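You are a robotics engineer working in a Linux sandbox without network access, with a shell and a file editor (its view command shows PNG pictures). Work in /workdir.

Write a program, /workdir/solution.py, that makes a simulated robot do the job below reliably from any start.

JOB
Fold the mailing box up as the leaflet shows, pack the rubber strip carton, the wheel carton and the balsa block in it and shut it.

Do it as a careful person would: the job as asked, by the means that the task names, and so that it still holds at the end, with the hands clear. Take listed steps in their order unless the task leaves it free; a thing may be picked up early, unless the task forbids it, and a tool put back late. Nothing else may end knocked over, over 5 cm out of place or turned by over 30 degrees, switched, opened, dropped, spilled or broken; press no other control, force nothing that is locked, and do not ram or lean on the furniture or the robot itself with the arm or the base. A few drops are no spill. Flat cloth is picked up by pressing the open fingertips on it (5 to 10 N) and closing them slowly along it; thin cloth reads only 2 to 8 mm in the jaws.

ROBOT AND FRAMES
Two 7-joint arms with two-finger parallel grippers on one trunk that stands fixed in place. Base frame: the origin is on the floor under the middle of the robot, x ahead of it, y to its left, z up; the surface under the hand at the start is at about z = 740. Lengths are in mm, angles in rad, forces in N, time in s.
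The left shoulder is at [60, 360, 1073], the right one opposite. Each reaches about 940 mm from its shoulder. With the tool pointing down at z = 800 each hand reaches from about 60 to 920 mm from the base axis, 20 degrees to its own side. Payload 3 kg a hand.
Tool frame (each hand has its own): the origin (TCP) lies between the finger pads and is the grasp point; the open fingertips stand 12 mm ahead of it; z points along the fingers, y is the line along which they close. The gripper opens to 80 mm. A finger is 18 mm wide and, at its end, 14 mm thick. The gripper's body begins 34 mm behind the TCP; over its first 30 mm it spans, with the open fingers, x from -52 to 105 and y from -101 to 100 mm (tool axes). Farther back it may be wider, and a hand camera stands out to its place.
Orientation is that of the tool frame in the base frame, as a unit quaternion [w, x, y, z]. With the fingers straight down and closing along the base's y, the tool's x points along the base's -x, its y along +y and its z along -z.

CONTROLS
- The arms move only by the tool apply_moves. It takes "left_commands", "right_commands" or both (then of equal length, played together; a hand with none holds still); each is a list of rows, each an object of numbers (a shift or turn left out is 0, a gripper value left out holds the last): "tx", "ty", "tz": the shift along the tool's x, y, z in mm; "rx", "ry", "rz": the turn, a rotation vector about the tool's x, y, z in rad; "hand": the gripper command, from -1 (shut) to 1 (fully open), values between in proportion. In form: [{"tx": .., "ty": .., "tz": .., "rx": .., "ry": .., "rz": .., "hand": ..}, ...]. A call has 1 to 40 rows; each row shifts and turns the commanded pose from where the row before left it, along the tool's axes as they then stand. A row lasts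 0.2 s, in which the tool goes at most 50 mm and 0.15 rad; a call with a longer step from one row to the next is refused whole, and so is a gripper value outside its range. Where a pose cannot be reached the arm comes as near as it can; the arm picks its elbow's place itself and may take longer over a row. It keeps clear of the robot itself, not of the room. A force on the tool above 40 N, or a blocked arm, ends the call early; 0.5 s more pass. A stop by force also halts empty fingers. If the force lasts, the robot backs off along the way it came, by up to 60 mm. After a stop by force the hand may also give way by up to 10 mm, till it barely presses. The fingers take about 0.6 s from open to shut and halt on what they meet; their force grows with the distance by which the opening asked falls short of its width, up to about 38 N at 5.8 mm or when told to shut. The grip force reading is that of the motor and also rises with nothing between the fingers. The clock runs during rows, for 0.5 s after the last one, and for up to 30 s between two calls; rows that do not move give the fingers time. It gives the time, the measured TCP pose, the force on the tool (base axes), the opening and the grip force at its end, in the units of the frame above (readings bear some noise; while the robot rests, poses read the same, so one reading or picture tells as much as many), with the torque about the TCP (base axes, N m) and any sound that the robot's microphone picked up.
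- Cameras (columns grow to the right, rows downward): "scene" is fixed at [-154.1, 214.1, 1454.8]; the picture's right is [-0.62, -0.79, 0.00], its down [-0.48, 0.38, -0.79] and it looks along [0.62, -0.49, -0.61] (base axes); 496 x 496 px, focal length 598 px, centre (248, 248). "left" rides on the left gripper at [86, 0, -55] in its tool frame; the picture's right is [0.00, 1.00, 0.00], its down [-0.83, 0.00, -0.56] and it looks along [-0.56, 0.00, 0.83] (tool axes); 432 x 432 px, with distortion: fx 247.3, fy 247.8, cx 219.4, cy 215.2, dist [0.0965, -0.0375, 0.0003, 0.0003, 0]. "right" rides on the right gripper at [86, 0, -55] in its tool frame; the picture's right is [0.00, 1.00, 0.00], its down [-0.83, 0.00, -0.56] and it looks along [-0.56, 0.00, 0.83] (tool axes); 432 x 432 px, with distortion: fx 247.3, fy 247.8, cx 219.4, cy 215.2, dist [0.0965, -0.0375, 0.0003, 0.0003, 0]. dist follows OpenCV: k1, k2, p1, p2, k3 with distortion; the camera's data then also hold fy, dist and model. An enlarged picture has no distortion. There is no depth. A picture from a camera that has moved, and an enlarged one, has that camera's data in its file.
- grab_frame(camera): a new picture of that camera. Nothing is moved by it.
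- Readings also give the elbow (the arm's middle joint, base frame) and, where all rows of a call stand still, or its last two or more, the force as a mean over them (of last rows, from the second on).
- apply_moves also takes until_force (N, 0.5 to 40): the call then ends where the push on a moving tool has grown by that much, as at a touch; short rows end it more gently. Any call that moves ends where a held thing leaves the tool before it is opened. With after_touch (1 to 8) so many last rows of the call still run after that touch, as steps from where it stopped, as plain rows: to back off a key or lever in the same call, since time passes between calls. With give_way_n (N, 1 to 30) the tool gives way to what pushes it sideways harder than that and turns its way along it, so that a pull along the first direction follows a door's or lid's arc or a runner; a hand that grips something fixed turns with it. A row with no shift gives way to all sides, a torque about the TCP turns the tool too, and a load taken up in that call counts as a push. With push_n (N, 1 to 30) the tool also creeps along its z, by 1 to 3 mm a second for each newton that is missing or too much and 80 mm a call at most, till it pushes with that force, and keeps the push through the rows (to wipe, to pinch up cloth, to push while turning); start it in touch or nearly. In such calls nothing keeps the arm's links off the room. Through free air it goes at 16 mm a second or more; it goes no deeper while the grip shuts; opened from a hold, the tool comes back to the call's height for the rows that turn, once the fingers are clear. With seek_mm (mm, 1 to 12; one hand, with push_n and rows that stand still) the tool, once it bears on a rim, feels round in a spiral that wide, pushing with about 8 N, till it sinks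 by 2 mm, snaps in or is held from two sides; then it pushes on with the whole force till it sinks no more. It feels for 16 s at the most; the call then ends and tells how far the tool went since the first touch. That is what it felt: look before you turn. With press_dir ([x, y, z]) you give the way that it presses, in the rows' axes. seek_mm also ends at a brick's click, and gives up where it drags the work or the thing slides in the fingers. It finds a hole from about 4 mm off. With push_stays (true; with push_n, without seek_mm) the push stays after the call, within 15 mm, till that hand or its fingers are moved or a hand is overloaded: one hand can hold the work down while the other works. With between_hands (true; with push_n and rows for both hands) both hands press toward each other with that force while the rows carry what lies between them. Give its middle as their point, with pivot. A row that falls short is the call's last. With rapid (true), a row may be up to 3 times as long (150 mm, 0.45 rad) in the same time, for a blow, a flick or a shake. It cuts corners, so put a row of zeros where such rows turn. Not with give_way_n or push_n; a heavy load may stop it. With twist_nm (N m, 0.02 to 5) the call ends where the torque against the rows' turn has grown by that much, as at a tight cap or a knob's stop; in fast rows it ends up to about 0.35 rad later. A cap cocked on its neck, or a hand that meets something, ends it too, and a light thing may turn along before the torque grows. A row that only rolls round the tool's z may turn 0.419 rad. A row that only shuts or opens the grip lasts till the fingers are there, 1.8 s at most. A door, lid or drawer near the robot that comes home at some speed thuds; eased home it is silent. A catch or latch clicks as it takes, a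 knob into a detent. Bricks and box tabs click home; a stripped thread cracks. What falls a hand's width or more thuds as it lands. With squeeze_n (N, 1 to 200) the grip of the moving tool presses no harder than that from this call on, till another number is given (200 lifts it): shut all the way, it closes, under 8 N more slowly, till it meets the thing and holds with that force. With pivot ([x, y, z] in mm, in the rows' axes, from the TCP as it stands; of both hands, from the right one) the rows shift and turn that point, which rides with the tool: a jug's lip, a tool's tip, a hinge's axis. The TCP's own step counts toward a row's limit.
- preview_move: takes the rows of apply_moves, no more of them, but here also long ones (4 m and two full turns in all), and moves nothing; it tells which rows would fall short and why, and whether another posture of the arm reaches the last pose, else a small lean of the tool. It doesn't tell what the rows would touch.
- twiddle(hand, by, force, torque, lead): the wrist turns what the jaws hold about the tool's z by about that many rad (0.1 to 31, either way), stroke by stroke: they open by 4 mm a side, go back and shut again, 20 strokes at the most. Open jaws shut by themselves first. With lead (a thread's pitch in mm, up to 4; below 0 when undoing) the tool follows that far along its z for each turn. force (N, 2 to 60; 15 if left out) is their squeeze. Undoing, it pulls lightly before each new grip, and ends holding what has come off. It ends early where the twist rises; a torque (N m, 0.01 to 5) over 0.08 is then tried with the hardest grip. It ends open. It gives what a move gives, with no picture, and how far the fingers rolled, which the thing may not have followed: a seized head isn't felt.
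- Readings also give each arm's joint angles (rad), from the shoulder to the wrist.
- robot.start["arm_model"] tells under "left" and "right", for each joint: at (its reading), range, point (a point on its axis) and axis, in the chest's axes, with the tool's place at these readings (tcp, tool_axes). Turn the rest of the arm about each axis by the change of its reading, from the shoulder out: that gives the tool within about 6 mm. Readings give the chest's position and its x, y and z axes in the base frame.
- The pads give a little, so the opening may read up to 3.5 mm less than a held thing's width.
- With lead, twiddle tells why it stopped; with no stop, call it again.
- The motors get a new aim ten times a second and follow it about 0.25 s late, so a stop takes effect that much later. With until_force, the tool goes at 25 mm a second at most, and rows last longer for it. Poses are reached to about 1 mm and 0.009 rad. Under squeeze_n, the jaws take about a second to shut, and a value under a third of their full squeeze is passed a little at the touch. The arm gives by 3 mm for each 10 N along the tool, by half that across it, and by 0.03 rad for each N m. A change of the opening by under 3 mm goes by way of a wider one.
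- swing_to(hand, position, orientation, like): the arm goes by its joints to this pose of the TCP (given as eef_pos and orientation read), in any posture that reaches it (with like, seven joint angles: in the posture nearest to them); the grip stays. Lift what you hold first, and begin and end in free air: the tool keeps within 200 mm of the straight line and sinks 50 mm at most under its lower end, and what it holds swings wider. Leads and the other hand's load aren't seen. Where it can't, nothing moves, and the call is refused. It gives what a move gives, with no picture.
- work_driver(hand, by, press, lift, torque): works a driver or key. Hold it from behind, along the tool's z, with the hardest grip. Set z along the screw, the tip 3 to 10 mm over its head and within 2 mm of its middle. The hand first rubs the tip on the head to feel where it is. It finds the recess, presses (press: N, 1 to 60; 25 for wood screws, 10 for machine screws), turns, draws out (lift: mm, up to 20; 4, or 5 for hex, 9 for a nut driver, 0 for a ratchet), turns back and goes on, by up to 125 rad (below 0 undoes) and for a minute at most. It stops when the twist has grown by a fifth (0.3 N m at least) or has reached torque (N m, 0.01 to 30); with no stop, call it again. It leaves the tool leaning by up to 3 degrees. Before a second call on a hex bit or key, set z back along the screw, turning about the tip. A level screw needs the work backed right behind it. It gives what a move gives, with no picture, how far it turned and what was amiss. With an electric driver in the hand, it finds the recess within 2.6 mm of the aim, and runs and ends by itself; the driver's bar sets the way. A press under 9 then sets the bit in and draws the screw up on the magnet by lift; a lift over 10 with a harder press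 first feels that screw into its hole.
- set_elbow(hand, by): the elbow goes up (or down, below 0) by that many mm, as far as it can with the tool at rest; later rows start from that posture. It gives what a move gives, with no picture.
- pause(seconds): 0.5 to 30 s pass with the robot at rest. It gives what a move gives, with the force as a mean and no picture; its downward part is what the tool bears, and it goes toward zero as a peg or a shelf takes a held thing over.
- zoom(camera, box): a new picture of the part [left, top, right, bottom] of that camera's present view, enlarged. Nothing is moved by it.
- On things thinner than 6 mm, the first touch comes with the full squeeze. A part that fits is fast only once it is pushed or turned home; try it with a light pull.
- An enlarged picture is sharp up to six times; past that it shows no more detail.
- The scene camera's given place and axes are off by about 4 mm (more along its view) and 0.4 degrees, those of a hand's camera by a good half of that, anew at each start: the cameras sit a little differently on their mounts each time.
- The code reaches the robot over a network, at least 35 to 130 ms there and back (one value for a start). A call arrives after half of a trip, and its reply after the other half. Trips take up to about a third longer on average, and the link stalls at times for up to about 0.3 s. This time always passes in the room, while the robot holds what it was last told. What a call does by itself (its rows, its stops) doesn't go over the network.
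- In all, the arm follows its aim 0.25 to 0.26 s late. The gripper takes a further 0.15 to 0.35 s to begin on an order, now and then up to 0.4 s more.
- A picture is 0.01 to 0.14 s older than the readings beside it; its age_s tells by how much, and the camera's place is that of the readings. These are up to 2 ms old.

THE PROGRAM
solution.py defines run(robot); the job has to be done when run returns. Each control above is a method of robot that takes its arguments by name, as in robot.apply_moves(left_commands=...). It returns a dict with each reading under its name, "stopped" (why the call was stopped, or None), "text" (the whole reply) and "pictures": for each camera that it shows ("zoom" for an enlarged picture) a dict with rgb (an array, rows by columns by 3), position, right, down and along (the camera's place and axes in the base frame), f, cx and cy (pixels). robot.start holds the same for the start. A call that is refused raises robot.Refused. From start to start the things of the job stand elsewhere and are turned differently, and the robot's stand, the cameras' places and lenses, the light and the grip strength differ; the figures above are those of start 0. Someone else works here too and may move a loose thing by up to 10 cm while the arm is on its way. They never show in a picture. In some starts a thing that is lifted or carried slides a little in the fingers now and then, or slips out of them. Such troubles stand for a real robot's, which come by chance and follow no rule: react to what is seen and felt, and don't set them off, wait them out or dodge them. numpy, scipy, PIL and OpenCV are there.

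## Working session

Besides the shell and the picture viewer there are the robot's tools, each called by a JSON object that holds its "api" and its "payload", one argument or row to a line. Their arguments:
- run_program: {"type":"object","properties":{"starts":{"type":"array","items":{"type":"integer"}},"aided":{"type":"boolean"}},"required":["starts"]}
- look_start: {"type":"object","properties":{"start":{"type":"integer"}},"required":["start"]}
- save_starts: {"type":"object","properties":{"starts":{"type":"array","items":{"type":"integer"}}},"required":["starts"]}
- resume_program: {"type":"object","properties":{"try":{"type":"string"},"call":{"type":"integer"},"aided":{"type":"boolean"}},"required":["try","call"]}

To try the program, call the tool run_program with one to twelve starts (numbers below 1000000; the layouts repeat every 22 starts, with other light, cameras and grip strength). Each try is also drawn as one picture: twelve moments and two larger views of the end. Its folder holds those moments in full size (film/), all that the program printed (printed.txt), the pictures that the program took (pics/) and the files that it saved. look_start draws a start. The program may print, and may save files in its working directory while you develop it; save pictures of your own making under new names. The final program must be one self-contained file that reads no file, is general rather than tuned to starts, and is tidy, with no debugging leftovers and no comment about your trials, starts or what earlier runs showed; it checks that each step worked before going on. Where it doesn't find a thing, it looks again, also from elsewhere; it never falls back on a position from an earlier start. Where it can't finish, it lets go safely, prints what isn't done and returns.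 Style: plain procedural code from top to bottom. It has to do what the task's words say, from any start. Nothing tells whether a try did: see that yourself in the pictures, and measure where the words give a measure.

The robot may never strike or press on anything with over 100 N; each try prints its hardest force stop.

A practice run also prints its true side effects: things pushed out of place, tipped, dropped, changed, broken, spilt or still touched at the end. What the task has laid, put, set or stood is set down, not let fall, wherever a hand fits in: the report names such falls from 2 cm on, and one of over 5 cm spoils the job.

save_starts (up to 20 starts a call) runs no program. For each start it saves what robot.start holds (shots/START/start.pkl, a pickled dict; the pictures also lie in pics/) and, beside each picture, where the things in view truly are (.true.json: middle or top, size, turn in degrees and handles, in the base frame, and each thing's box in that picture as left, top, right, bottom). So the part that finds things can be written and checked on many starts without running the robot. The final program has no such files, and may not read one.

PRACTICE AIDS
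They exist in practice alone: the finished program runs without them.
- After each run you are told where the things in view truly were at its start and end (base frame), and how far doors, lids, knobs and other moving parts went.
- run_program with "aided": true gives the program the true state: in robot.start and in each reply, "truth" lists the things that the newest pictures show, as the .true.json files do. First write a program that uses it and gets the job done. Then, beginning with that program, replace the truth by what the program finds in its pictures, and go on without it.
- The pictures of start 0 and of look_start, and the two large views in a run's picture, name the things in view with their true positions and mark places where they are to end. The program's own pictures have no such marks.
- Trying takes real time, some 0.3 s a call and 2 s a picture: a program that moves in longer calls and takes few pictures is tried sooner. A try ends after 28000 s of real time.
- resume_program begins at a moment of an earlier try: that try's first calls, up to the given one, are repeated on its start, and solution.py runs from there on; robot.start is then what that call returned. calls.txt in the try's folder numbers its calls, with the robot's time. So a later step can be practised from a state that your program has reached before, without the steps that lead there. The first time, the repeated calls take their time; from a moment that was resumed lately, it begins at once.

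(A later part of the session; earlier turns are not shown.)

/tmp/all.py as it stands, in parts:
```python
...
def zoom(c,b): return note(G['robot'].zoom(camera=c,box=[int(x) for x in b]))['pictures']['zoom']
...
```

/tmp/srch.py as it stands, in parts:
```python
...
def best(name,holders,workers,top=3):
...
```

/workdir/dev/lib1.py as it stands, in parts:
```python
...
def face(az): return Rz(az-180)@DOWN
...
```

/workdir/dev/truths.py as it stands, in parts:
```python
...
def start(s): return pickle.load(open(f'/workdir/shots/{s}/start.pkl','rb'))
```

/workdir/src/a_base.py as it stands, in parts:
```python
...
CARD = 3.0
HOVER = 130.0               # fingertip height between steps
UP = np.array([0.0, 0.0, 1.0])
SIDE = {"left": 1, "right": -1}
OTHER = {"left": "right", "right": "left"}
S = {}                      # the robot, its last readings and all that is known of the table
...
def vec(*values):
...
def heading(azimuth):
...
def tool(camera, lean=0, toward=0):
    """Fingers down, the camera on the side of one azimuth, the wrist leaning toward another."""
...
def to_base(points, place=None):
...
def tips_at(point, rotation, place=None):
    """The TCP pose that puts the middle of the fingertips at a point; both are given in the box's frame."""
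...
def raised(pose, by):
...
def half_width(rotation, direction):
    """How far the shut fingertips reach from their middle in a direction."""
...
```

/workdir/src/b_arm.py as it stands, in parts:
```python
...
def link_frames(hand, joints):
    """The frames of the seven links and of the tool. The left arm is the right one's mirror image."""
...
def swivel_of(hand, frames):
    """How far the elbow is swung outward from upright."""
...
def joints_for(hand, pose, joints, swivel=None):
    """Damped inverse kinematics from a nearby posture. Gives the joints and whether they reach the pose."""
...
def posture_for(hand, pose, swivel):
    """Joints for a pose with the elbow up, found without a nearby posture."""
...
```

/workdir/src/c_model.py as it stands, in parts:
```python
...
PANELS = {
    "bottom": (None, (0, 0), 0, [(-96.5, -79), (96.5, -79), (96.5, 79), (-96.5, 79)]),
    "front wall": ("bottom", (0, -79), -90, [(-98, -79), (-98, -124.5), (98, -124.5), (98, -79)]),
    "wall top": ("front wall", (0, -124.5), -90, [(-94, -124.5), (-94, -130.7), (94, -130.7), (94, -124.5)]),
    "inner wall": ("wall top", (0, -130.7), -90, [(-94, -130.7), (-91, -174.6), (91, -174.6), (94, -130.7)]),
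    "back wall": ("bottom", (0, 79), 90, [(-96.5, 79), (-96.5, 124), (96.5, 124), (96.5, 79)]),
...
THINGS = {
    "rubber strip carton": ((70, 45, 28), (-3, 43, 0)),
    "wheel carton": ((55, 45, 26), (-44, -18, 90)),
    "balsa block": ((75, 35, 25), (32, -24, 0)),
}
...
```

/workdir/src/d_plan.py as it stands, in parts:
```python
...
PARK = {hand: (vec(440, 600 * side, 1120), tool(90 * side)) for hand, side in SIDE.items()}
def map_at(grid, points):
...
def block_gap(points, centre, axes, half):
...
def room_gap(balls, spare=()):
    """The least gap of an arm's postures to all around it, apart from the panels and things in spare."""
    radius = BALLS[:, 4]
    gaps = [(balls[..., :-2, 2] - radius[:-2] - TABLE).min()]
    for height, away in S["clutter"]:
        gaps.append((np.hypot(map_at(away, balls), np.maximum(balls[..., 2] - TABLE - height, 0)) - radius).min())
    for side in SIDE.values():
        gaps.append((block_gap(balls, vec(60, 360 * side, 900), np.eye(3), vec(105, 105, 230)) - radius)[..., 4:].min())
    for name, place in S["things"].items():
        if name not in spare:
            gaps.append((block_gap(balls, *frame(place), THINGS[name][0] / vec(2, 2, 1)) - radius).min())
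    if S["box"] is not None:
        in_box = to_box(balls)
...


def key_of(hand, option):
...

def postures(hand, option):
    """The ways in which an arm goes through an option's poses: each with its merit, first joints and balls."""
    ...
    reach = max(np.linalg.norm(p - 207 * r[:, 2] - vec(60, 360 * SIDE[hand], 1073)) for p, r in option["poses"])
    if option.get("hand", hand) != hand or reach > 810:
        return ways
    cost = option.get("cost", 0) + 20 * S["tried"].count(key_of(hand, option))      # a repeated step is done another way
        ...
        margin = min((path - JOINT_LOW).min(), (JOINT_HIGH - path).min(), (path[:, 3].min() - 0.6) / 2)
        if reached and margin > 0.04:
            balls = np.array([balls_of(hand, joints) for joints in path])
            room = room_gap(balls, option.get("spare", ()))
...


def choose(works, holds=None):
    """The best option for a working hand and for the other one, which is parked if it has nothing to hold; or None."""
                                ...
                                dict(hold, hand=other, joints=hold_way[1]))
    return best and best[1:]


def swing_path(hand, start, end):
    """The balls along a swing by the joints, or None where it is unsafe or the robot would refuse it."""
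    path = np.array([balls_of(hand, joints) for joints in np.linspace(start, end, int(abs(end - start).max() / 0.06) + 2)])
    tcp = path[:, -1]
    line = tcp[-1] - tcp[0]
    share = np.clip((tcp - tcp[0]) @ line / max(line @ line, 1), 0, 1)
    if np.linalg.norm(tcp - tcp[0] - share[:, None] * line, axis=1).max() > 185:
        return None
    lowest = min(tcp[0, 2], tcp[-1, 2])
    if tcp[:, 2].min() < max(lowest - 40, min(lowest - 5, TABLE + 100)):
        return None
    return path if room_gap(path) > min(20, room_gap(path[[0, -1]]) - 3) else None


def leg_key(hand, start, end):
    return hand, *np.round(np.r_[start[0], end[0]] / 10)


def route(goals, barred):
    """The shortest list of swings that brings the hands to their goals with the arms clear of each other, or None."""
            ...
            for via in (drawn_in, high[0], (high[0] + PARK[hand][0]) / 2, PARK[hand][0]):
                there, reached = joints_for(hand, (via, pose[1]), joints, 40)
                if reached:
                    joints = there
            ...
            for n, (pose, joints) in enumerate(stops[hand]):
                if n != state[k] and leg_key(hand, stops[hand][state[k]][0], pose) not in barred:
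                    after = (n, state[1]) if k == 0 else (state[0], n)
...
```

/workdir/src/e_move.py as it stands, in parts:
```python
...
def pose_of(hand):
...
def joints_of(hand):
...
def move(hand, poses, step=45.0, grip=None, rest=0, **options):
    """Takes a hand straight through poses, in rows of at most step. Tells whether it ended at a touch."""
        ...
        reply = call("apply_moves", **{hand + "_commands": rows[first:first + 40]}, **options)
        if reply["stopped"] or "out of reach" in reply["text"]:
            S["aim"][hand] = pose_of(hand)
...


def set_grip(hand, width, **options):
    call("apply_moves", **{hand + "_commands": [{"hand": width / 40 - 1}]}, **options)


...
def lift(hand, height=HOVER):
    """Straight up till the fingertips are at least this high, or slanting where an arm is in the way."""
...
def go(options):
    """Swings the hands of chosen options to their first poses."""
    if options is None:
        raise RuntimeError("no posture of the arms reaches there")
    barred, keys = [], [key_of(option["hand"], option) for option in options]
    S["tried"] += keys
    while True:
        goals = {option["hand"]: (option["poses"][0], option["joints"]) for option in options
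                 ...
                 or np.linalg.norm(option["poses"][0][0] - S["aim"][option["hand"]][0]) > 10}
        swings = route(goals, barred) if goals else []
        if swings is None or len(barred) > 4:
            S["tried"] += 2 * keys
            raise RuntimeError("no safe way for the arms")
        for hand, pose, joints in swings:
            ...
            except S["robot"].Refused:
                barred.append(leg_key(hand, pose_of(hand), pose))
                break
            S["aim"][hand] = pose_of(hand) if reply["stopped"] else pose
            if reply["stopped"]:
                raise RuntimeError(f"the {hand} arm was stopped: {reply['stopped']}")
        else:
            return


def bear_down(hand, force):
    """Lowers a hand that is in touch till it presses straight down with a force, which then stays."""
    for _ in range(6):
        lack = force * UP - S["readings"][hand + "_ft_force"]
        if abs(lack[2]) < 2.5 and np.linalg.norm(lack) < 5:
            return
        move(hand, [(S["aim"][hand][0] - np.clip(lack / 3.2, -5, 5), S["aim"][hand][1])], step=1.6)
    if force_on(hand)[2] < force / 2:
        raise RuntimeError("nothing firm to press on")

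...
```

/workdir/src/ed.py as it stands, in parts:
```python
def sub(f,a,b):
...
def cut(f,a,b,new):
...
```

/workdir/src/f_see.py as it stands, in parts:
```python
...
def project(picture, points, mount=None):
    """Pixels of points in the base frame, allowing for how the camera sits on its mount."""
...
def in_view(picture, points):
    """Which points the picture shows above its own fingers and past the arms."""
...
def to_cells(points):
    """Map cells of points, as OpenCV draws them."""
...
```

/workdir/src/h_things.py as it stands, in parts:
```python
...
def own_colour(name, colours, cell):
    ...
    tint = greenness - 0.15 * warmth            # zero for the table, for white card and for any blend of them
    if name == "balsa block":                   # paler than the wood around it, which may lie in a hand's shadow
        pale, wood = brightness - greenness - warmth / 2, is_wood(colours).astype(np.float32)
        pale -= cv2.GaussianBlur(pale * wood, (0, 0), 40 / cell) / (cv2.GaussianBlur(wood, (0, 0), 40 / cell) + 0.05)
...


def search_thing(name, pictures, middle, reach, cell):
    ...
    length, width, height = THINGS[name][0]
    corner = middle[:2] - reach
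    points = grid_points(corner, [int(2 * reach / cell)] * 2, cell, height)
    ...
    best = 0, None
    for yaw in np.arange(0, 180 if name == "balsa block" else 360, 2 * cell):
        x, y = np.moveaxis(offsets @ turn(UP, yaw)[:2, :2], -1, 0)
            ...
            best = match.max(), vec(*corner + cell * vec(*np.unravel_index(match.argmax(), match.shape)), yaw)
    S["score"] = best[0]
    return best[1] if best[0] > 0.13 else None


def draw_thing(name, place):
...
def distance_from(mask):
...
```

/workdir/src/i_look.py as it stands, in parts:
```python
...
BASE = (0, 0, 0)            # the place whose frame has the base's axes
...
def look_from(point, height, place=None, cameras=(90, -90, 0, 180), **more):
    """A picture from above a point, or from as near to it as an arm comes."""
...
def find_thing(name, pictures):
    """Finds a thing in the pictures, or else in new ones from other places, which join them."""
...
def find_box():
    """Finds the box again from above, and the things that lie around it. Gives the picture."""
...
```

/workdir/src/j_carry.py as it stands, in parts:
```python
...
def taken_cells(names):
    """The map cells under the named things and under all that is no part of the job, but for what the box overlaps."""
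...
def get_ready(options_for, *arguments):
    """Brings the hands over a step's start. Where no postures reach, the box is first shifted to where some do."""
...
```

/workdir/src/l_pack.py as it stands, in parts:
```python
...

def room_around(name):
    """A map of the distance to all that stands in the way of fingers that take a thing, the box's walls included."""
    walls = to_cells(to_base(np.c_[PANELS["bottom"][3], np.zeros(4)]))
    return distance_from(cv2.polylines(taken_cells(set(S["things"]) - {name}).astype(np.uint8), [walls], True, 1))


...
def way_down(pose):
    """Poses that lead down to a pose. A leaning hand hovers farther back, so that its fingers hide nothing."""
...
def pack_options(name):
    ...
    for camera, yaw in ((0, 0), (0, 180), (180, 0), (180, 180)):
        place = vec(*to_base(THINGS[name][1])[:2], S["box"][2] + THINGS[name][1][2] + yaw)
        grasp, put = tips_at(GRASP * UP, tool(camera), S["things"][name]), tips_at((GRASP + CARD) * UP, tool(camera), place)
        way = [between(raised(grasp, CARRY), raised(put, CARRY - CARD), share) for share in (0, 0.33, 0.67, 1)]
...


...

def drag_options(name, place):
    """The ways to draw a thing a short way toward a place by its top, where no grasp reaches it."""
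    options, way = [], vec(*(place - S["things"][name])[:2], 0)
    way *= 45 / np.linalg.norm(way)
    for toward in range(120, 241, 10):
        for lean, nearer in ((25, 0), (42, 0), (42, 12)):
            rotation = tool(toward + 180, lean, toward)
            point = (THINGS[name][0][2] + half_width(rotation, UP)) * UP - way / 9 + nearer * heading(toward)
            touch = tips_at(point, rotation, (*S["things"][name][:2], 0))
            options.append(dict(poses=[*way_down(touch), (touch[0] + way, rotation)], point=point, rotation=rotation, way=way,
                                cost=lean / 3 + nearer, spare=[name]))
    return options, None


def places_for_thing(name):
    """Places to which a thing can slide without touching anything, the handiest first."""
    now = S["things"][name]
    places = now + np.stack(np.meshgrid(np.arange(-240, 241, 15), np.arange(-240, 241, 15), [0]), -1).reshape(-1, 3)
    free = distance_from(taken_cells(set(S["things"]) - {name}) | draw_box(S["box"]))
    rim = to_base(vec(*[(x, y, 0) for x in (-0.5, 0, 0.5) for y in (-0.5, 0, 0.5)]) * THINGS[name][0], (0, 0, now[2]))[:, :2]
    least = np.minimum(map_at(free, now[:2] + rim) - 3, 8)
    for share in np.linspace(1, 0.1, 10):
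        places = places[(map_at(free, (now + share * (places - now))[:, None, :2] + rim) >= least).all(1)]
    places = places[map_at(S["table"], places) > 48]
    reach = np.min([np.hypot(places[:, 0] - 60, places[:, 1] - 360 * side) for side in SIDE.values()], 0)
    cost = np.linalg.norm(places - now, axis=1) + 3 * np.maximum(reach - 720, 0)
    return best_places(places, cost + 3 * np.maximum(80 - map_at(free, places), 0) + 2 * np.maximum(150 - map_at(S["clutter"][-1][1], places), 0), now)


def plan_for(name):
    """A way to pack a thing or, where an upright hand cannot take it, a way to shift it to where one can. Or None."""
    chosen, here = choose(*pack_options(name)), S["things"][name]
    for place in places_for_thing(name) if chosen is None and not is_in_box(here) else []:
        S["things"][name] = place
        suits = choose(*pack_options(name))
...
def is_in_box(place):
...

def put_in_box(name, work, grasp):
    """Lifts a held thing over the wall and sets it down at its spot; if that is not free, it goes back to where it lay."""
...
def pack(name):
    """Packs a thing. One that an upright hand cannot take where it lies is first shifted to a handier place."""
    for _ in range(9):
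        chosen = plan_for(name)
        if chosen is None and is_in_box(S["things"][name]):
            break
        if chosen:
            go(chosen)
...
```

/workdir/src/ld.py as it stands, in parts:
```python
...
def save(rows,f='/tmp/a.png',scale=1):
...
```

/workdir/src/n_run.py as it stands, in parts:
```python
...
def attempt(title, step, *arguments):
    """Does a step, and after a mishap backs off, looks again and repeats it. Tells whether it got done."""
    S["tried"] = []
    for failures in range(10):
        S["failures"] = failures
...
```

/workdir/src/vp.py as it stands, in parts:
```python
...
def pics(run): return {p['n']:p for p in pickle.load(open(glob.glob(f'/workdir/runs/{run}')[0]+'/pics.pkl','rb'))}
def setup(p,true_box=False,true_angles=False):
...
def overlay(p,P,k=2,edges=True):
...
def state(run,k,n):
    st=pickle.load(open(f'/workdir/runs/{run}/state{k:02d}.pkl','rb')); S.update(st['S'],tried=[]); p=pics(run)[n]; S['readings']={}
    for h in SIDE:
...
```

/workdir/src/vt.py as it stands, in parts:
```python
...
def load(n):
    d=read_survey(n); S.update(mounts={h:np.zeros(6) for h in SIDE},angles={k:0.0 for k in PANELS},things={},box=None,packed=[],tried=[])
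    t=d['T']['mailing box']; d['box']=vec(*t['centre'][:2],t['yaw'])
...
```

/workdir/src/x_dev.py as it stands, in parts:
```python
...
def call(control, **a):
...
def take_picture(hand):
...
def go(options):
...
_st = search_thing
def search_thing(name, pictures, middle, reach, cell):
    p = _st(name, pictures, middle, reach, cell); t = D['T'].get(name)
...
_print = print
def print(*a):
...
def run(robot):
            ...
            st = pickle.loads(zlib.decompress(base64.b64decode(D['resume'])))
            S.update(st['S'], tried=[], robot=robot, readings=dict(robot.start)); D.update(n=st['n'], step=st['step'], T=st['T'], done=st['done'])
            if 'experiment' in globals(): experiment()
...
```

```bash
cd /workdir/src; grep "^\[37[5-9] \|^\[38[0-4] " ../runs/074_start26/log.txt | cut -c1-230 | head -16; grep -c SHORT ../runs/074_start26/log.txt; python3 - <<'EOF'
import sys; sys.argv=['x']
exec(open('vp.py').read())
A=pics('074_start26'); B=pics('074_start28')
save([[overlay(A[394],setup(A[394],True),1.4),overlay(B[271],setup(B[271],True),1.4)]])
EOF
```

```text
[375 738s]    . r tips [ 49.  167.7   2.6] F [-0.9 -1.2 18.8] w 20.0 | other F [-0.7 -0.2 -0.4] | LS90 RS89 LF90 RF90 LB96 RB96 FW89 WT81 IW98 | box off [-1.2 -0. ] yaw 0.3 z 1 tilt 0
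[376 740s]    . l tips [-155.9  243.5    5.4] F [-0.3  0.  -0.2] w 0.0 | other F [-0.8 -1.5 19.4] | LS90 RS89 LF90 RF90 LB96 RB96 FW89 WT81 IW98 | box off [-1.2 -0. ] yaw 0.3 z 1 tilt 0
[377 741s]    . l tips [-153.5  243.2    4.2] F [ 1.  -0.1 -1. ] w 0.0 | other F [-1.  -1.7 17.8] | LS90 RS89 LF90 RF90 LB96 RB96 FW89 WT81 IW98 | box off [-1.2 -0. ] yaw 0.3 z 1 tilt 0
[378 742s]    . l tips [-153.5  243.2    4.2] F [-0.4 -0.3 -0.7] w 0.0 | other F [-0.7 -1.6 19.1] | LS90 RS89 LF90 RF90 LB96 RB96 FW89 WT81 IW98 | box off [-1.2 -0. ] yaw 0.3 z 1 tilt 0
[379 743s]    . l tips [-153.5  243.2    4.2] F [ 0.8  0.5 -0.6] w 0.0 | other F [ 0.  -1.1 18.2] | LS90 RS89 LF90 RF90 LB96 RB96 FW89 WT81 IW98 | box off [-1.2 -0. ] yaw 0.3 z 1 tilt 0
[380 744s]    . l tips [-153.5  243.2    4.2] F [ 0.1  0.1 -0.4] w 0.0 | other F [-1.  -0.9 19. ] | LS90 RS89 LF90 RF90 LB96 RB96 FW89 WT81 IW98 | box off [-1.2 -0. ] yaw 0.3 z 1 tilt 0
[381 745s]    . l tips [-153.5  243.2    4.2] F [-0.2  0.2  0.6] w 0.0 | other F [-0.7 -1.  18.4] | LS90 RS89 LF90 RF90 LB96 RB96 FW89 WT81 IW98 | box off [-1.2 -0. ] yaw 0.3 z 1 tilt 0
[382 746s]    . l tips [-153.5  243.2    4.2] F [0.  0.3 0.1] w 0.0 | other F [-0.8 -1.5 18.7] | LS90 RS89 LF90 RF90 LB96 RB96 FW89 WT81 IW98 | box off [-1.2 -0. ] yaw 0.3 z 1 tilt 0
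[383 747s]    . l tips [-153.5  243.2    4.2] F [-0.2  0.1 -0.3] w 0.0 | other F [-0.7 -1.4 17.8] | LS90 RS89 LF90 RF90 LB96 RB96 FW89 WT81 IW98 | box off [-1.2 -0. ] yaw 0.3 z 1 tilt 0
[384 751s]    . l tips [-110.3  243.5   27.2] F [-0.   0.5 -0.8] w 0.0 | other F [-1.1 -1.5 19.2] | LS90 RS89 LF90 RF90 LB96 RB96 FW89 WT81 IW98 | box off [-1.2 -0. ] yaw 0.3 z 1 tilt 0
0
```

View /tmp/a.png

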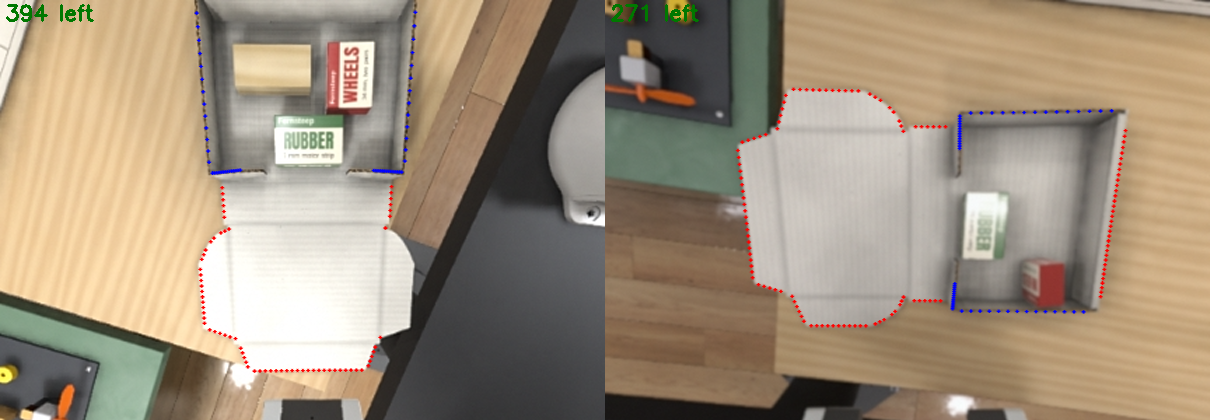

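```bash
cd /workdir/src; python3 - <<'EOF'
import sys; sys.argv=['x']
exec(open('vp.py').read())
B=pics('074_start28'); ims=[]
def crop(p,c,r=48):
    P=setup(p); u,v=project(P,vec(*c)[None])[0].round().astype(int); im=cv2.copyMakeBorder(p['rgb'],r,r,r,r,cv2.BORDER_CONSTANT)[v:v+2*r,u:u+2*r]
    return cv2.resize(im,(300,300),interpolation=cv2.INTER_CUBIC)
for n,p in B.items():
    if n>270 and len(ims)<6:
        P=setup(p)
        if in_view(P,vec(405,-323,770)[None])[0] and np.linalg.norm(P['position']-[405,-323,770])<330: ims.append(crop(p,(405,-323,770))); print(n,P['position'].round())
for n,p in B.items():
    if 230<n<263 and len(ims)<8:
        P=setup(p)
        for k in ('wheel carton','rubber strip carton'):
            c=p['T'][k]['centre']
            if in_view(P,vec(*c)[None])[0] and np.linalg.norm(P['position']-c)<280 and len(ims)<8: ims.append(crop(p,c,60)); print(n,k)
save([ims[:4],ims[4:8]])
EOF
cat > /tmp/x_trunk.py <<'EOF'

def run(robot):
    S.update(robot=robot, readings=dict(robot.start), clicks=0, box=None, things={}, packed=[], tried=[], failures=0, angles=dict.fromkeys(PANELS, 0.0), mounts={hand: np.zeros(6) for hand in SIDE}, clutter=[])
    S["aim"] = {hand: pose_of(hand) for hand in SIDE}
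    for hand in SIDE: lift(hand, 340)
    import re
    for y in (-100, 100):
      for cam in (110, 0, 180):
        go(choose([dict(poses=[(vec(380, y, 1000), tool(cam))], hand='left')]))
        out = []
        for z in (755, 790, 850, 950):
            R = S['aim']['left'][1]
            rows = [dict(zip(('tx', 'ty', 'tz'), (vec(-80, 0, z - 1000) @ R).tolist()))] + [dict(zip(('tx', 'ty', 'tz'), (vec(-10, 0, 0) @ R).tolist()))] * 26
            t = robot.preview_move(left_commands=rows)['text']
            m = re.search(r'rows? (\d+)', t); out.append((z, 310 - 10 * int(m.group(1)) if m and 'fall short' in t else None))
            if (y, cam, z) == (-100, 110, 755): _print(t[:500])
        _print(y, cam, out)
EOF
./mkd /tmp/x_trunk.py
```

```text
244 wheel carton
244 rubber strip carton
254 rubber strip carton
262 wheel cartonTraceback (most recent call last):
  File "<stdin>", line 17, in <module>
  File "/workdir/src/ld.py", line 6, in save
    im=np.vstack([np.pad(np.hstack(r),((0,0),(0,W-sum(i.shape[1] for i in r)),(0,0))) for r in rows])
                         ~~~~~~~~~^^^
    return _nx.concatenate(arrs, 1, dtype=dtype, casting=casting)
           ~~~~~~~~~~~~~~~^^^^^^^^^^^^^^^^^^^^^^^^^^^^^^^^^^^^^^^
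ValueError: need at least one array to concatenate
```

View /tmp/a.png

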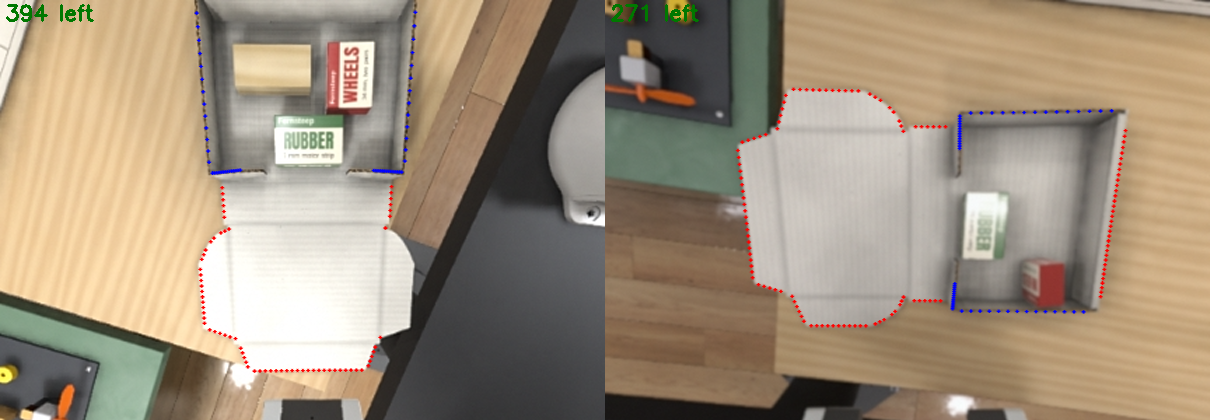

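{"api": "run_program", "payload": {
  "starts": [26],
  "aided": true
}}

```text
start 26: the program crashed; ended at 3 s after 4 calls; force stops 0; side effects: none; picture: runs/075_start26/film.png
truly, at the start (base frame, mm): mailing box middle [387.0, -299.0, 741.0], turned 9.0 degrees; rubber strip carton middle [518.0, -603.0, 754.0], turned 160.0 degrees; mailing box inside top [386.0, -297.0, 743.0], turned 9.0 degrees; wheel carton middle [345.0, -527.0, 753.0], turned -77.0 degrees; balsa block middle [335.0, -656.0, 752.0], turned 127.0 degrees; mailing box right lid wing middle [464.0, -83.0, 741.0], turned to 0.0 degrees (shut 90.0, open 0.0); mailing box inner wall middle [410.0, -450.0, 741.0], turned to 0.0 degrees (shut 90.0, open 0.0); mailing box lid flap middle [342.0, -12.0, 741.0], turned to 0.0 degrees (shut 90.0, open 0.0); mailing box lid middle [356.0, -103.0, 741.0], turned to 0.0 degrees (shut 90.0, open 0.0); mailing box right back ear middle [489.0, -181.0, 741.0], turned to 0.0 degrees (shut 90.0, open 0.0); mailing box wall top middle [406.0, -425.0, 741.0], turned to -0.0 degrees (shut 90.0, open 0.0); propeller unit middle [561.0, 150.0, 771.0], turned -90.0 degrees; mailing box front wall middle [402.0, -400.0, 741.0], turned to -0.0 degrees (shut 90.0, open 0.0); thumb nut middle [625.0, 122.0, 751.0], turned 90.0 degrees; mailing box right front ear middle [520.0, -384.0, 741.0], turned to -0.0 degrees (shut 90.0, open 0.0); mailing box back wall middle [371.0, -198.0, 741.0], turned to -0.0 degrees (shut 90.0, open 0.0)
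truly, at the end (base frame, mm): mailing box middle [387.0, -299.0, 741.0], turned 9.0 degrees; rubber strip carton middle [518.0, -603.0, 754.0], turned 160.0 degrees; mailing box inside top [386.0, -297.0, 743.0], turned 9.0 degrees; wheel carton middle [345.0, -527.0, 753.0], turned -77.0 degrees; balsa block middle [335.0, -656.0, 752.0], turned 127.0 degrees; mailing box right lid wing middle [464.0, -83.0, 741.0], turned to 0.0 degrees (shut 90.0, open 0.0); mailing box inner wall middle [410.0, -450.0, 741.0], turned to 0.0 degrees (shut 90.0, open 0.0); mailing box wall top middle [406.0, -425.0, 741.0], turned to -0.0 degrees (shut 90.0, open 0.0); mailing box front wall middle [402.0, -400.0, 741.0], turned to -0.0 degrees (shut 90.0, open 0.0); propeller unit middle [561.0, 150.0, 771.0], turned -90.0 degrees; mailing box lid flap middle [342.0, -12.0, 741.0], turned to 0.0 degrees (shut 90.0, open 0.0); mailing box lid middle [356.0, -103.0, 741.0], turned to 0.0 degrees (shut 90.0, open 0.0); mailing box right back ear middle [489.0, -181.0, 741.0], turned to 0.0 degrees (shut 90.0, open 0.0); mailing box right front ear middle [520.0, -384.0, 741.0], turned to -0.0 degrees (shut 90.0, open 0.0); mailing box left front ear middle [285.0, -420.0, 741.0], turned to -0.0 degrees (shut 90.0, open 0.0); thumb nut middle [625.0, 122.0, 751.0], turned 90.0 degrees
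truly, parts that move: mailing box right lid wing turns from 90 (shut) to 0 (open) degrees: 0 at the start, 0 to 0 on the way, 0 at the end; mailing box inner wall turns from 90 (shut) to 0 (open) degrees: 0 at the start, 0 to 0 on the way, 0 at the end; mailing box lid flap turns from 90 (shut) to 0 (open) degrees: 0 at the start, 0 to 0 on the way, 0 at the end; mailing box lid turns from 90 (shut) to 0 (open) degrees: 0 at the start, 0 to 0 on the way, 0 at the end; mailing box right back ear turns from 90 (shut) to 0 (open) degrees: 0 at the start, 0 to 0 on the way, 0 at the end; mailing box wall top turns from 90 (shut) to 0 (open) degrees: -0 at the start, -0 to -0 on the way, -0 at the end; mailing box front wall turns from 90 (shut) to 0 (open) degrees: -0 at the start, -0 to -0 on the way, -0 at the end; mailing box right front ear turns from 90 (shut) to 0 (open) degrees: -0 at the start, -0 to -0 on the way, -0 at the end
Traceback (most recent call last):
  File "solution.py", line 1744, in run
    go(choose([dict(poses=[(vec(380, y, 1000), tool(cam))], hand='left')]))
    ~~^^^^^^^^^^^^^^^^^^^^^^^^^^^^^^^^^^^^^^^^^^^^^^^^^^^^^^^^^^^^^^^^^^^^^
  File "solution.py", line 1692, in go
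    _go(options)
    ~~~^^^^^^^^^
  File "solution.py", line 506, in go
    raise RuntimeError("no safe way for the arms")
RuntimeError: no safe way for the arms
```

```bash
cd /workdir/src; cat ../runs/075_start26/log.txt | head; cat > /tmp/x_trunk.py <<'EOF'

def run(robot):
    S.update(robot=robot, readings=dict(robot.start), clicks=0, box=None, things={}, packed=[], tried=[], failures=0, angles=dict.fromkeys(PANELS, 0.0), mounts={hand: np.zeros(6) for hand in SIDE}, clutter=[])
    S["aim"] = {hand: pose_of(hand) for hand in SIDE}
    for hand in SIDE: lift(hand, 340)
    import re
    def swing(hand, p, R):
        x, y, z, w = Rotation.from_matrix(R).as_quat().tolist()
        call('swing_to', hand=hand, position=list(p), orientation=[w, x, y, z], like=posture_for(hand, (vec(*p), R), 35)[0].tolist()); S['aim'][hand] = pose_of(hand)
    ims = []
    for c, cam in (((345, -527), -30), ((345, -527), -120), ((518, -603), -30), ((518, -603), -120)):
        try:
            p = vec(*c, 900) - 10 * heading(cam); swing('right', p, tool(cam))
            P = take_picture('right'); u, v = project(P, vec(*c, 755)[None])[0]
            ims.append(cv2.resize(robot.zoom(camera='right', box=[int(u) - 60, int(v) - 60, int(u) + 60, int(v) + 60])['pictures']['zoom']['rgb'], (300, 300)))
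        except Exception as e: _print(str(e)[:80])
    cv2.imwrite('faces.png', np.hstack(ims)[..., ::-1])
    swing('right', *PARK['right'])
    for y in (-100, 100):
      for cam in (110, 30, 180):
        try: swing('left', (400, y, 1000), tool(cam))
        except Exception as e: _print(y, cam, str(e)[:50]); continue
        out = []
        for z in (755, 790, 850, 950):
            R = S['aim']['left'][1]
            rows = [dict(zip(('tx', 'ty', 'tz'), (vec(-100, 0, z - 1000) @ R).tolist()))] + [dict(zip(('tx', 'ty', 'tz'), (vec(-10, 0, 0) @ R).tolist()))] * 26
            t = robot.preview_move(left_commands=rows)['text']
            m = re.search(r'rows? (\d+)', t); out.append((z, 310 - 10 * int(m.group(1)) if m and 'fall short' in t else None))
            if (y, cam, z) == (-100, 110, 755): _print(t[:500])
        _print(y, cam, out)
EOF
./mkd /tmp/x_trunk.py
```

```text
[4 2s] go l- r-
```

{"api": "run_program", "payload": {
  "starts": [26],
  "aided": true
}}

```text
start 26: the program ran to its end; ended at 41 s after 47 calls; force stops 0; side effects: none; picture: runs/076_start26/film.png
truly, at the start (base frame, mm): mailing box middle [387.0, -299.0, 741.0], turned 9.0 degrees; rubber strip carton middle [518.0, -603.0, 754.0], turned 160.0 degrees; mailing box inside top [386.0, -297.0, 743.0], turned 9.0 degrees; wheel carton middle [345.0, -527.0, 753.0], turned -77.0 degrees; balsa block middle [335.0, -656.0, 752.0], turned 127.0 degrees; mailing box right lid wing middle [464.0, -83.0, 741.0], turned to 0.0 degrees (shut 90.0, open 0.0); mailing box inner wall middle [410.0, -450.0, 741.0], turned to 0.0 degrees (shut 90.0, open 0.0); mailing box lid flap middle [342.0, -12.0, 741.0], turned to 0.0 degrees (shut 90.0, open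 0.0); mailing box lid middle [356.0, -103.0, 741.0], turned to 0.0 degrees (shut 90.0, open 0.0); mailing box right back ear middle [489.0, -181.0, 741.0], turned to 0.0 degrees (shut 90.0, open 0.0); mailing box wall top middle [406.0, -425.0, 741.0], turned to -0.0 degrees (shut 90.0, open 0.0); propeller unit middle [561.0, 150.0, 771.0], turned -90.0 degrees; mailing box front wall middle [402.0, -400.0, 741.0], turned to -0.0 degrees (shut 90.0, open 0.0); thumb nut middle [625.0, 122.0, 751.0], turned 90.0 degrees; mailing box right front ear middle [520.0, -384.0, 741.0], turned to -0.0 degrees (shut 90.0, open 0.0); mailing box back wall middle [371.0, -198.0, 741.0], turned to -0.0 degrees (shut 90.0, open 0.0)
truly, at the end (base frame, mm): mailing box middle [387.0, -299.0, 741.0], turned 9.0 degrees; rubber strip carton middle [518.0, -603.0, 754.0], turned 160.0 degrees; mailing box inside top [386.0, -297.0, 743.0], turned 9.0 degrees; wheel carton middle [345.0, -527.0, 753.0], turned -77.0 degrees; balsa block middle [335.0, -656.0, 752.0], turned 127.0 degrees; propeller unit middle [561.0, 150.0, 771.0], turned -90.0 degrees; mailing box lid flap middle [342.0, -12.0, 741.0], turned to 0.0 degrees (shut 90.0, open 0.0); mailing box right lid wing middle [464.0, -83.0, 741.0], turned to 0.0 degrees (shut 90.0, open 0.0); mailing box lid middle [356.0, -103.0, 741.0], turned to 0.0 degrees (shut 90.0, open 0.0); thumb nut middle [625.0, 122.0, 751.0], turned 90.0 degrees; wing pylon middle [625.0, 178.0, 756.0], turned -90.0 degrees; fuselage middle [643.0, 300.0, 797.0], turned -90.0 degrees; wing strut middle [687.0, 150.0, 775.0], turned -90.0 degrees; mailing box left lid wing middle [248.0, -117.0, 741.0], turned to 0.0 degrees (shut 90.0, open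 0.0); tail fin middle [692.0, 114.0, 770.0], turned -90.0 degrees; wing strut middle [687.0, 186.0, 775.0], turned -90.0 degrees
truly, parts that move: mailing box right lid wing turns from 90 (shut) to 0 (open) degrees: 0 at the start, 0 to 0 on the way, 0 at the end; mailing box inner wall turns from 90 (shut) to 0 (open) degrees: 0 at the start, 0 to 0 on the way, 0 at the end; mailing box lid flap turns from 90 (shut) to 0 (open) degrees: 0 at the start, 0 to 0 on the way, 0 at the end; mailing box lid turns from 90 (shut) to 0 (open) degrees: 0 at the start, 0 to 0 on the way, 0 at the end; mailing box right back ear turns from 90 (shut) to 0 (open) degrees: 0 at the start, 0 to 0 on the way, 0 at the end; mailing box wall top turns from 90 (shut) to 0 (open) degrees: -0 at the start, -0 to -0 on the way, -0 at the end; mailing box front wall turns from 90 (shut) to 0 (open) degrees: -0 at the start, -0 to -0 on the way, -0 at the end; mailing box right front ear turns from 90 (shut) to 0 (open) degrees: -0 at the start, -0 to -0 on the way, -0 at the end
left hand would fall short: row 10, 11, 12, 13, 14, 15, 16, 17, 18, 19, 20, 21, 22, 23, 24, 25, 26, 27 (row 10: the arm would meet the robot's body; short by 8.0 mm and 0.0 rad; no clear posture reaches the last pose from here)
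-100 110 [(755, 210), (790, None), (850, None), (950, None)]
-100 30 [(755, 190), (790, None), (850, None), (950, None)]
-100 180 [(755, 160), (790, None), (850, None), (950, None)]
100 110 [(755, 210), (790, None), (850, 160), (950, None)]
100 30 [(755, 190), (790, None), (850, 160), (950, None)]
100 180 [(755, 160), (790, None), (850, 160), (950, 70)]
```

View /workdir/runs/076_start26/faces.png

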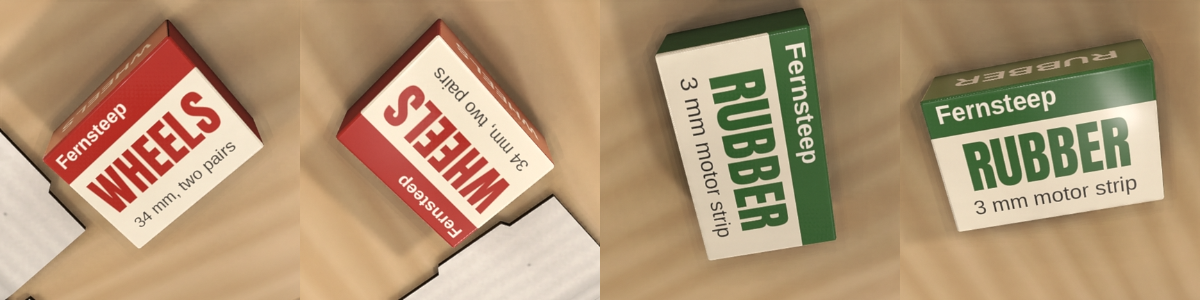

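```bash
cd /workdir/src; cat > /tmp/r26.py <<'EOF'
import sys,time; sys.argv=['x']
exec(open('/workdir/src/vp.py').read())
np.set_printoptions(precision=2,suppress=True,linewidth=200)
st=pickle.load(open('/workdir/shots/26/start.pkl','rb'))
S.update(readings=dict(st),box=None,things={},packed=[],tried=[],failures=0,angles=dict.fromkeys(PANELS,0.0),clutter=[])
for h in SIDE:
    p,R=pose_of(h); p[2]=max(p[2],1092); j=joints_for(h,(p,R),joints_of(h))[0]; S['readings'].update({h+'_eef_pos':p,h+'_joint angles':j}); print(h,p,j)
ch=choose([dict(poses=[(vec(380,-100,1000),tool(110))],hand='left')])
for o in ch: print(o['hand'],o['joints'],swing_path(o['hand'],joints_of(o['hand']),o['joints']) is not None)
print(route({o['hand']:(o['poses'][0],o['joints']) for o in ch},[]))
EOF
python3 /tmp/r26.py
```

```text
left [ 484.   -33.1 1092. ] [ 0.66  0.08  0.09  1.92 -0.01  1.15  0.75]
right [ 439.9 -519.3 1092. ] [-0.41 -0.43  0.01  2.46  0.    1.11 -0.4 ]
left [-0.34  0.59  1.44  2.07 -0.68  1.09  0.2 ] False
right [-2.33  0.89  2.08  2.24 -0.75  1.48 -1.52] False
None
```

```bash
cd /workdir/src; cp -r /workdir/src /workdir/src_074; cat > /tmp/e3.py <<'EOF'
exec(open('ed.py').read())
# --- planner: trunk beam, folded-elbow limit, barred goals, a via with an in-between elbow
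sub('d_plan.py','''    for side in SIDE.values():
        gaps.append((block_gap(balls, vec(60, 360''','''    gaps.append((block_gap(balls, vec(60, 0, 650), np.eye(3), vec(78, 360, 162)) - radius).min())       # the robot's own trunk
    for side in SIDE.values():
        gaps.append((block_gap(balls, vec(60, 360''')
sub('d_plan.py','''    if option.get("hand", hand) != hand or reach > 810:
''','''    if option.get("hand", hand) != hand or reach > 810 or pose_key(hand, option["poses"][0]) in S["barred"]:
''')
sub('d_plan.py','''        if reached and margin > 0.04:
''','''        if reached and margin > 0.04 and path[0, 3] < 2.97 - 0.0024 * swivel:      # folded further, the arm would meet itself
''')
sub('d_plan.py','''def leg_key(hand, start, end):
    return hand, *np.round(np.r_[start[0], end[0]] / 10)


def route(goals, barred):''','''def route(goals, refused):''')
sub('d_plan.py','''def postures(hand, option):''','''def pose_key(hand, pose):
    return hand, *np.round(pose[0] / 20), *np.round(2 * pose[1][:, 0])


def postures(hand, option):''')
sub('d_plan.py','''leg_key(hand, stops[hand][state[k]][0], pose) not in barred''','''(pose_key(hand, stops[hand][state[k]][0]), pose_key(hand, pose)) not in refused''')
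sub('d_plan.py','''                there, reached = joints_for(hand, (via, pose[1]), joints, 40)
''','''                swivel = 20 + swivel_of(hand, link_frames(hand, joints)) / 2
                there, reached = joints_for(hand, (via, pose[1]), joints, swivel)
''')
sub('e_move.py','''barred, keys = [], [key_of(option["hand"], option) for option in options]
    S["tried"] += keys
''','''refused = []
    S["tried"] += [key_of(option["hand"], option) for option in options]
''')
sub('e_move.py','''        swings = route(goals, barred) if goals else []
        if swings is None or len(barred) > 4:
            S["tried"] += 2 * keys
''','''        swings = route(goals, refused) if goals else []
        if swings is None or len(refused) > 3:
            hands = [refused[-1][0][0]] if refused else goals
            S["barred"] += [pose_key(option["hand"], option["poses"][0]) for option in options if option["hand"] in hands and "rotation" in option]
''')
sub('e_move.py','''barred.append(leg_key(hand, pose_of(hand), pose))''','''refused.append((pose_key(hand, pose_of(hand)), pose_key(hand, pose)))''')
sub('e_move.py','''    if options is None:
''','''    if options is None:
        S["barred"] = []
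''')
sub('n_run.py','''    S["tried"] = []
''','''    S.update(tried=[], barred=[])
''')
sub('n_run.py','''packed=[], tried=[],''','''packed=[], sizes={},''')
cut('e_move.py','''        if reply["stopped"] or "out of reach" in reply["text"]:''','''def set_grip''','''        if reply["stopped"]:
            S["aim"][hand] = pose_of(hand)
            if "until_force" in options and "limit" not in reply["stopped"]:
                return True
            S["aim"][OTHER[hand]] = pose_of(OTHER[hand])
            raise RuntimeError(f"the {hand} hand did not get through: {reply['stopped']}")
    give = 0 if "out of reach" in reply["text"] else np.linalg.norm(S["readings"][hand + "_ft_force"]) / 1.5 + 2
    short = np.linalg.norm(pose_of(hand)[0] - poses[-1][0]) > 4 + give
    S["aim"][hand] = poses[-1] if give and not short else pose_of(hand)
    if short:
        raise RuntimeError(f"the {hand} hand fell short")
    return False


''')
sub('x_dev.py','''S.update(st['S'], tried=[], robot''','''S.update({'sizes': {}, **st['S']}, tried=[], barred=[], robot''')
sub('vp.py','''S.update(st['S'],tried=[])''','''S.update({'sizes':{},**st['S']},tried=[],barred=[])''')
sub('vp.py','''packed=[],tried=[])''','''packed=[],tried=[],barred=[],sizes={})''')

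# --- things in other attitudes
cut('h_things.py','def search_thing(','''    corner = middle[:2] - reach''','''def match_thing(name, size, printed, pictures, middle, reach, cell):
    """How well and at which place (x, y, yaw) a thing's upper face shows best. It is the printed one, or a plain one."""
    length, width, height = size
''')
sub('h_things.py','''np.arange(0, 180 if name == "balsa block" else 360, 2 * cell)''','''np.arange(0, 360 if printed else 180, 2 * cell)''')
sub('h_things.py','''        if name == "balsa block":
            around, parts''','''        if not printed:
            around, parts''')
sub('h_things.py','''    S["score"] = best[0]
    return best[1] if best[0] > 0.13 else None
''','''    return best


def search_thing(name, pictures, middle, reach, cell):
    """The place of a thing, or None if nothing looks like it. One that may have fallen can lie on any face."""
    length, width, height = size = THINGS[name][0]
    faces = [(size, name != "balsa block")]
    if name in S["sizes"]:
        faces += [(size, False), ((length, height, width), False), ((width, height, length), False)]
    (score, place), size = max(((match_thing(name, *face, pictures, middle, reach, cell), face[0]) for face in faces), key=lambda found: found[0][0])
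    S["score"] = score
    if score < 0.13:
        return None
    if name in S["sizes"]:
        S["sizes"][name] = size
    return place
''')
sub('l_pack.py','''def room_around(name):
    """A map of the distance to all that stands in the way of fingers that take a thing, the box's walls included."""
    walls = to_cells(to_base(np.c_[PANELS["bottom"][3], np.zeros(4)]))
    return distance_from(cv2.polylines(taken_cells(set(S["things"]) - {name}).astype(np.uint8), [walls], True, 1))
''','''def spot_of(name):
    """The place in the box at which a thing is to lie."""
    return vec(*to_base(THINGS[name][1])[:2], S["box"][2] + THINGS[name][1][2])


def room_around(name):
    """A map of the distance to all that stands in the way of a thing or of the fingers that take it."""
    taken = np.any([taken_cells(set(S["things"]) - {name})] + [draw_thing(other, spot_of(other)) for other in S["packed"]], 0)
    return distance_from(cv2.polylines(taken.astype(np.uint8), [to_cells(to_base(np.c_[PANELS["bottom"][3], np.zeros(4)]))], True, 1))
''')
sub('l_pack.py','''        place = vec(*to_base(THINGS[name][1])[:2], S["box"][2] + THINGS[name][1][2] + yaw)
''','''        place = spot_of(name) + [0, 0, yaw]
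''')
cut('l_pack.py','def drag_options','def places_for_thing','''def drag_options(name, place):
    """The ways to draw a thing a short way toward a place by its top, where no grasp reaches it."""
    here = S["things"][name]
    options, way = [], vec(*(place - here)[:2], 0)
    way *= min(45 / np.linalg.norm(way), 1.2)
    for toward in range(120, 241, 10):
        for lean, nearer in ((0, 0), (25, 0), (42, 0), (42, 12))[:1 if is_in_box(here) else 4]:
            rotation = tool(toward + 180, lean, toward)
            height = THINGS[name][0][2] + CARD * is_in_box(here) + half_width(rotation, UP)
            point = height * UP - way / 9 + nearer * heading(toward)
            touch = tips_at(point, rotation, (*here[:2], 0))
            options.append(dict(poses=[*way_down(touch), (touch[0] + way, rotation)], point=point, rotation=rotation, way=way,
                                cost=lean / 3 + nearer, spare=[name, "bottom"]))
    return options, None


def tip_options(name):
    """The ways to tip a thing that stands on a side or an end over toward the side with more room, by its upper edge."""
    place, free = S["things"][name], room_around(name)
    ahead = max((1, -1), key=lambda sign: map_at(free, to_base([(x, sign * y, 0) for x in (-20, 20) for y in (20, 35, 50)], place)).mean())
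    options = []
    for camera in (0, 90, 180, 270):
        edge = S["sizes"][name][1] / 2 - 11 + half_width(tool(camera), heading(90))
        arc = [tips_at(vec(0, ahead * (edge + on), S["sizes"][name][2] - down), tool(camera), place)
               for on, down in ((0, 0), (14, 0), (26, 3), (38, 9))]
        options.append(dict(poses=[raised(arc[0], HOVER - S["sizes"][name][2]), *arc], rotation=tool(camera), spare=[name, "bottom"]))
    return options, None


''')
sub('l_pack.py','''    for place in places_for_thing(name) if chosen is None and not is_in_box(here) else []:
''','''    if chosen is None and is_in_box(here):
        return choose(*drag_options(name, spot_of(name)))
    for place in places_for_thing(name) if chosen is None else []:
''')
sub('l_pack.py','''def put_in_box(name''','''def lay_flat(name):
    """Looks straight down on a thing that may have fallen, and tips it over if it stands on a side or an end."""
    for _ in range(8):
        before = S["things"][name]
        pictures = [look_from(before[:2], 280, BASE)]
        S["things"][name] = search_thing(name, pictures, before, 160, 2)
        if S["things"][name] is None:
            S["things"][name] = before
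            find_thing(name, pictures)
        if np.linalg.norm((S["things"][name] - before)[:2]) > 15:
            continue
        if S["sizes"][name] == THINGS[name][0]:
            return
        work = get_ready(tip_options, name)[0]
        hand, arc = work["hand"], work["poses"][1:]
        move(hand, [raised(work["poses"][0], -45)], grip=0)
        if not move(hand, [raised(arc[0], THINGS[name][0][2] + 7 - S["sizes"][name][2])], step=4, until_force=2):
            lift(hand)
            return
        bear_down(hand, 7)
        move(hand, [raised(pose, S["aim"][hand][0][2] - arc[0][0][2]) for pose in arc[1:]], step=4)
        lift(hand)
        find_box()
    raise RuntimeError(f"the {name} does not lie flat")


def put_in_box(name''')
sub('l_pack.py','''    for _ in range(9):
        chosen = plan_for(name)
        if chosen is None and is_in_box(S["things"][name]):
            break
''','''    if S["failures"]:
        S["sizes"][name] = THINGS[name][0]
        lay_flat(name)
    for _ in range(9):
        chosen = plan_for(name)
        if (chosen is None or "way" in chosen[0]) and np.linalg.norm((S["things"][name] - spot_of(name))[:2]) < 10:
            break
''')
EOF
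python3 /tmp/e3.py; sed -i 's/clutter=\[\])/clutter=[],barred=[])/' /tmp/r26.py; python3 /tmp/r26.py | cut -c1-150; cat vt.py dry.py dry.sh
```

```text
left [ 484.   -33.1 1092. ] [ 0.66  0.08  0.09  1.92 -0.01  1.15  0.75]
right [ 439.9 -519.3 1092. ] [-0.41 -0.43  0.01  2.46  0.    1.11 -0.4 ]
left [-0.34  0.59  1.44  2.07 -0.68  1.09  0.2 ] False
right [-2.33  0.89  2.08  2.24 -0.75  1.48 -1.52] False
None
from ld import *
ns=globals()
for f in 'a_base b_arm c_model d_plan e_move f_see g_find h_things i_look j_carry k_fold l_pack m_lid n_run'.split():
    try: exec(open(f'/workdir/src/{f}.py').read(),ns)
    except FileNotFoundError: pass
np.set_printoptions(precision=2,suppress=True,linewidth=170)
LAY=sorted(int(f.split('_start')[1].split('/')[0]) for f in glob.glob('/workdir/runs/*/survey.pkl')); LAY=sorted(set(LAY))
def load(n):
    d=read_survey(n); S.update(mounts={h:np.zeros(6) for h in SIDE},angles={k:0.0 for k in PANELS},things={},box=None,packed=[],tried=[])
    t=d['T']['mailing box']; d['box']=vec(*t['centre'][:2],t['yaw'])
    d['P']=[prepare(p,p['hand'],p['joints']) for p in d['pics']]; return d
import sys,time; sys.path.insert(0,'/workdir/src')
exec(open('/workdir/src/vt.py').read())
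sys.path.insert(0,'/workdir/dev'); from truths import truth
def go(c):
    if c is None: raise RuntimeError('infeasible')
def carry(way,place): print('\n    carry',way[0]['hand'][0],way[0]['sx'],place,end=' '); S['box']=place
def sight_thing(*a): return True
def set_down(*a): pass
def put_in_box(*a): pass
def take(name,w): S['w']=w; return w['poses'][1]
def bring(name,hand,poses): w=S['w']; print('\n    shift',S['things'][name],w['place'],short(w),'lean %.0f'%np.degrees(np.arccos(-w['rotation'][2,2])),end=' '); S['things'][name]=w['place']
def drag(name,w): print('\n    drag',S['things'][name],w['way'],short(w),'lean %.0f'%np.degrees(np.arccos(-w['rotation'][2,2])),end=' '); S['things'][name]=S['things'][name]+0.7*w['way']
def short(o): return o['hand'][0]+str(round(np.degrees(np.arctan2(*o['rotation'][1::-1,0]))))+(f"@{o['at']}" if 'at' in o else '')+(f"@{o['point'][1]:.0f}" if 'point' in o else '') if 'rotation' in o else '-'
for n in [int(a) for a in sys.argv[1:]] or LAY:
    d=load(n); S['box']=d['box']; t0=time.time()
    for name in THINGS:
        t=d['T'].get(name) or truth(n)[name]; S['things'][name]=vec(*t['centre'][:2],t['yaw'])
    map_table(d['P']); print('\n==',n,S['box'],end=' ')
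    for title,step,*a in job_steps():
        f={stand_up:fold_options,roll_front_wall:roll_options,pack:pack_options,shut_lid:lid_options}[step]
        if f is None: continue
        if step is pack:
            try: pack(*a); print(a[0][:2],end=' | ')
            except RuntimeError: print('\n    FAIL',title,S['things'].pop(a[0]),end=' '); S['packed'].append(a[0])
            continue
        try: w,h=get_ready(f,*a[:1]); print(''.join(x[0] for x in title.split()[-3:] if x not in('the','up','in')),short(w),short(h),end=' | ')
        except RuntimeError: print('\n    FAIL',title,S['things'].get(a[0]) if a else '',end=' ')
        if step is stand_up: S['angles'][a[0]]=a[2]+2
        if step is pack: del S['things'][a[0]]; S['packed'].append(a[0])
        if step is roll_front_wall: S["angles"].update({"front wall": 89.0, "wall top": 87.0, "inner wall": 94.0})
    print(round(time.time()-t0),'s',flush=True)
cd /workdir/src; export OMP_NUM_THREADS=1 OPENBLAS_NUM_THREADS=1; (python3 dry.py $1 > /tmp/d1.txt 2>&1 &  python3 dry.py $2 > /tmp/d2.txt 2>&1; wait); cat /tmp/d1.txt /tmp/d2.txt
```

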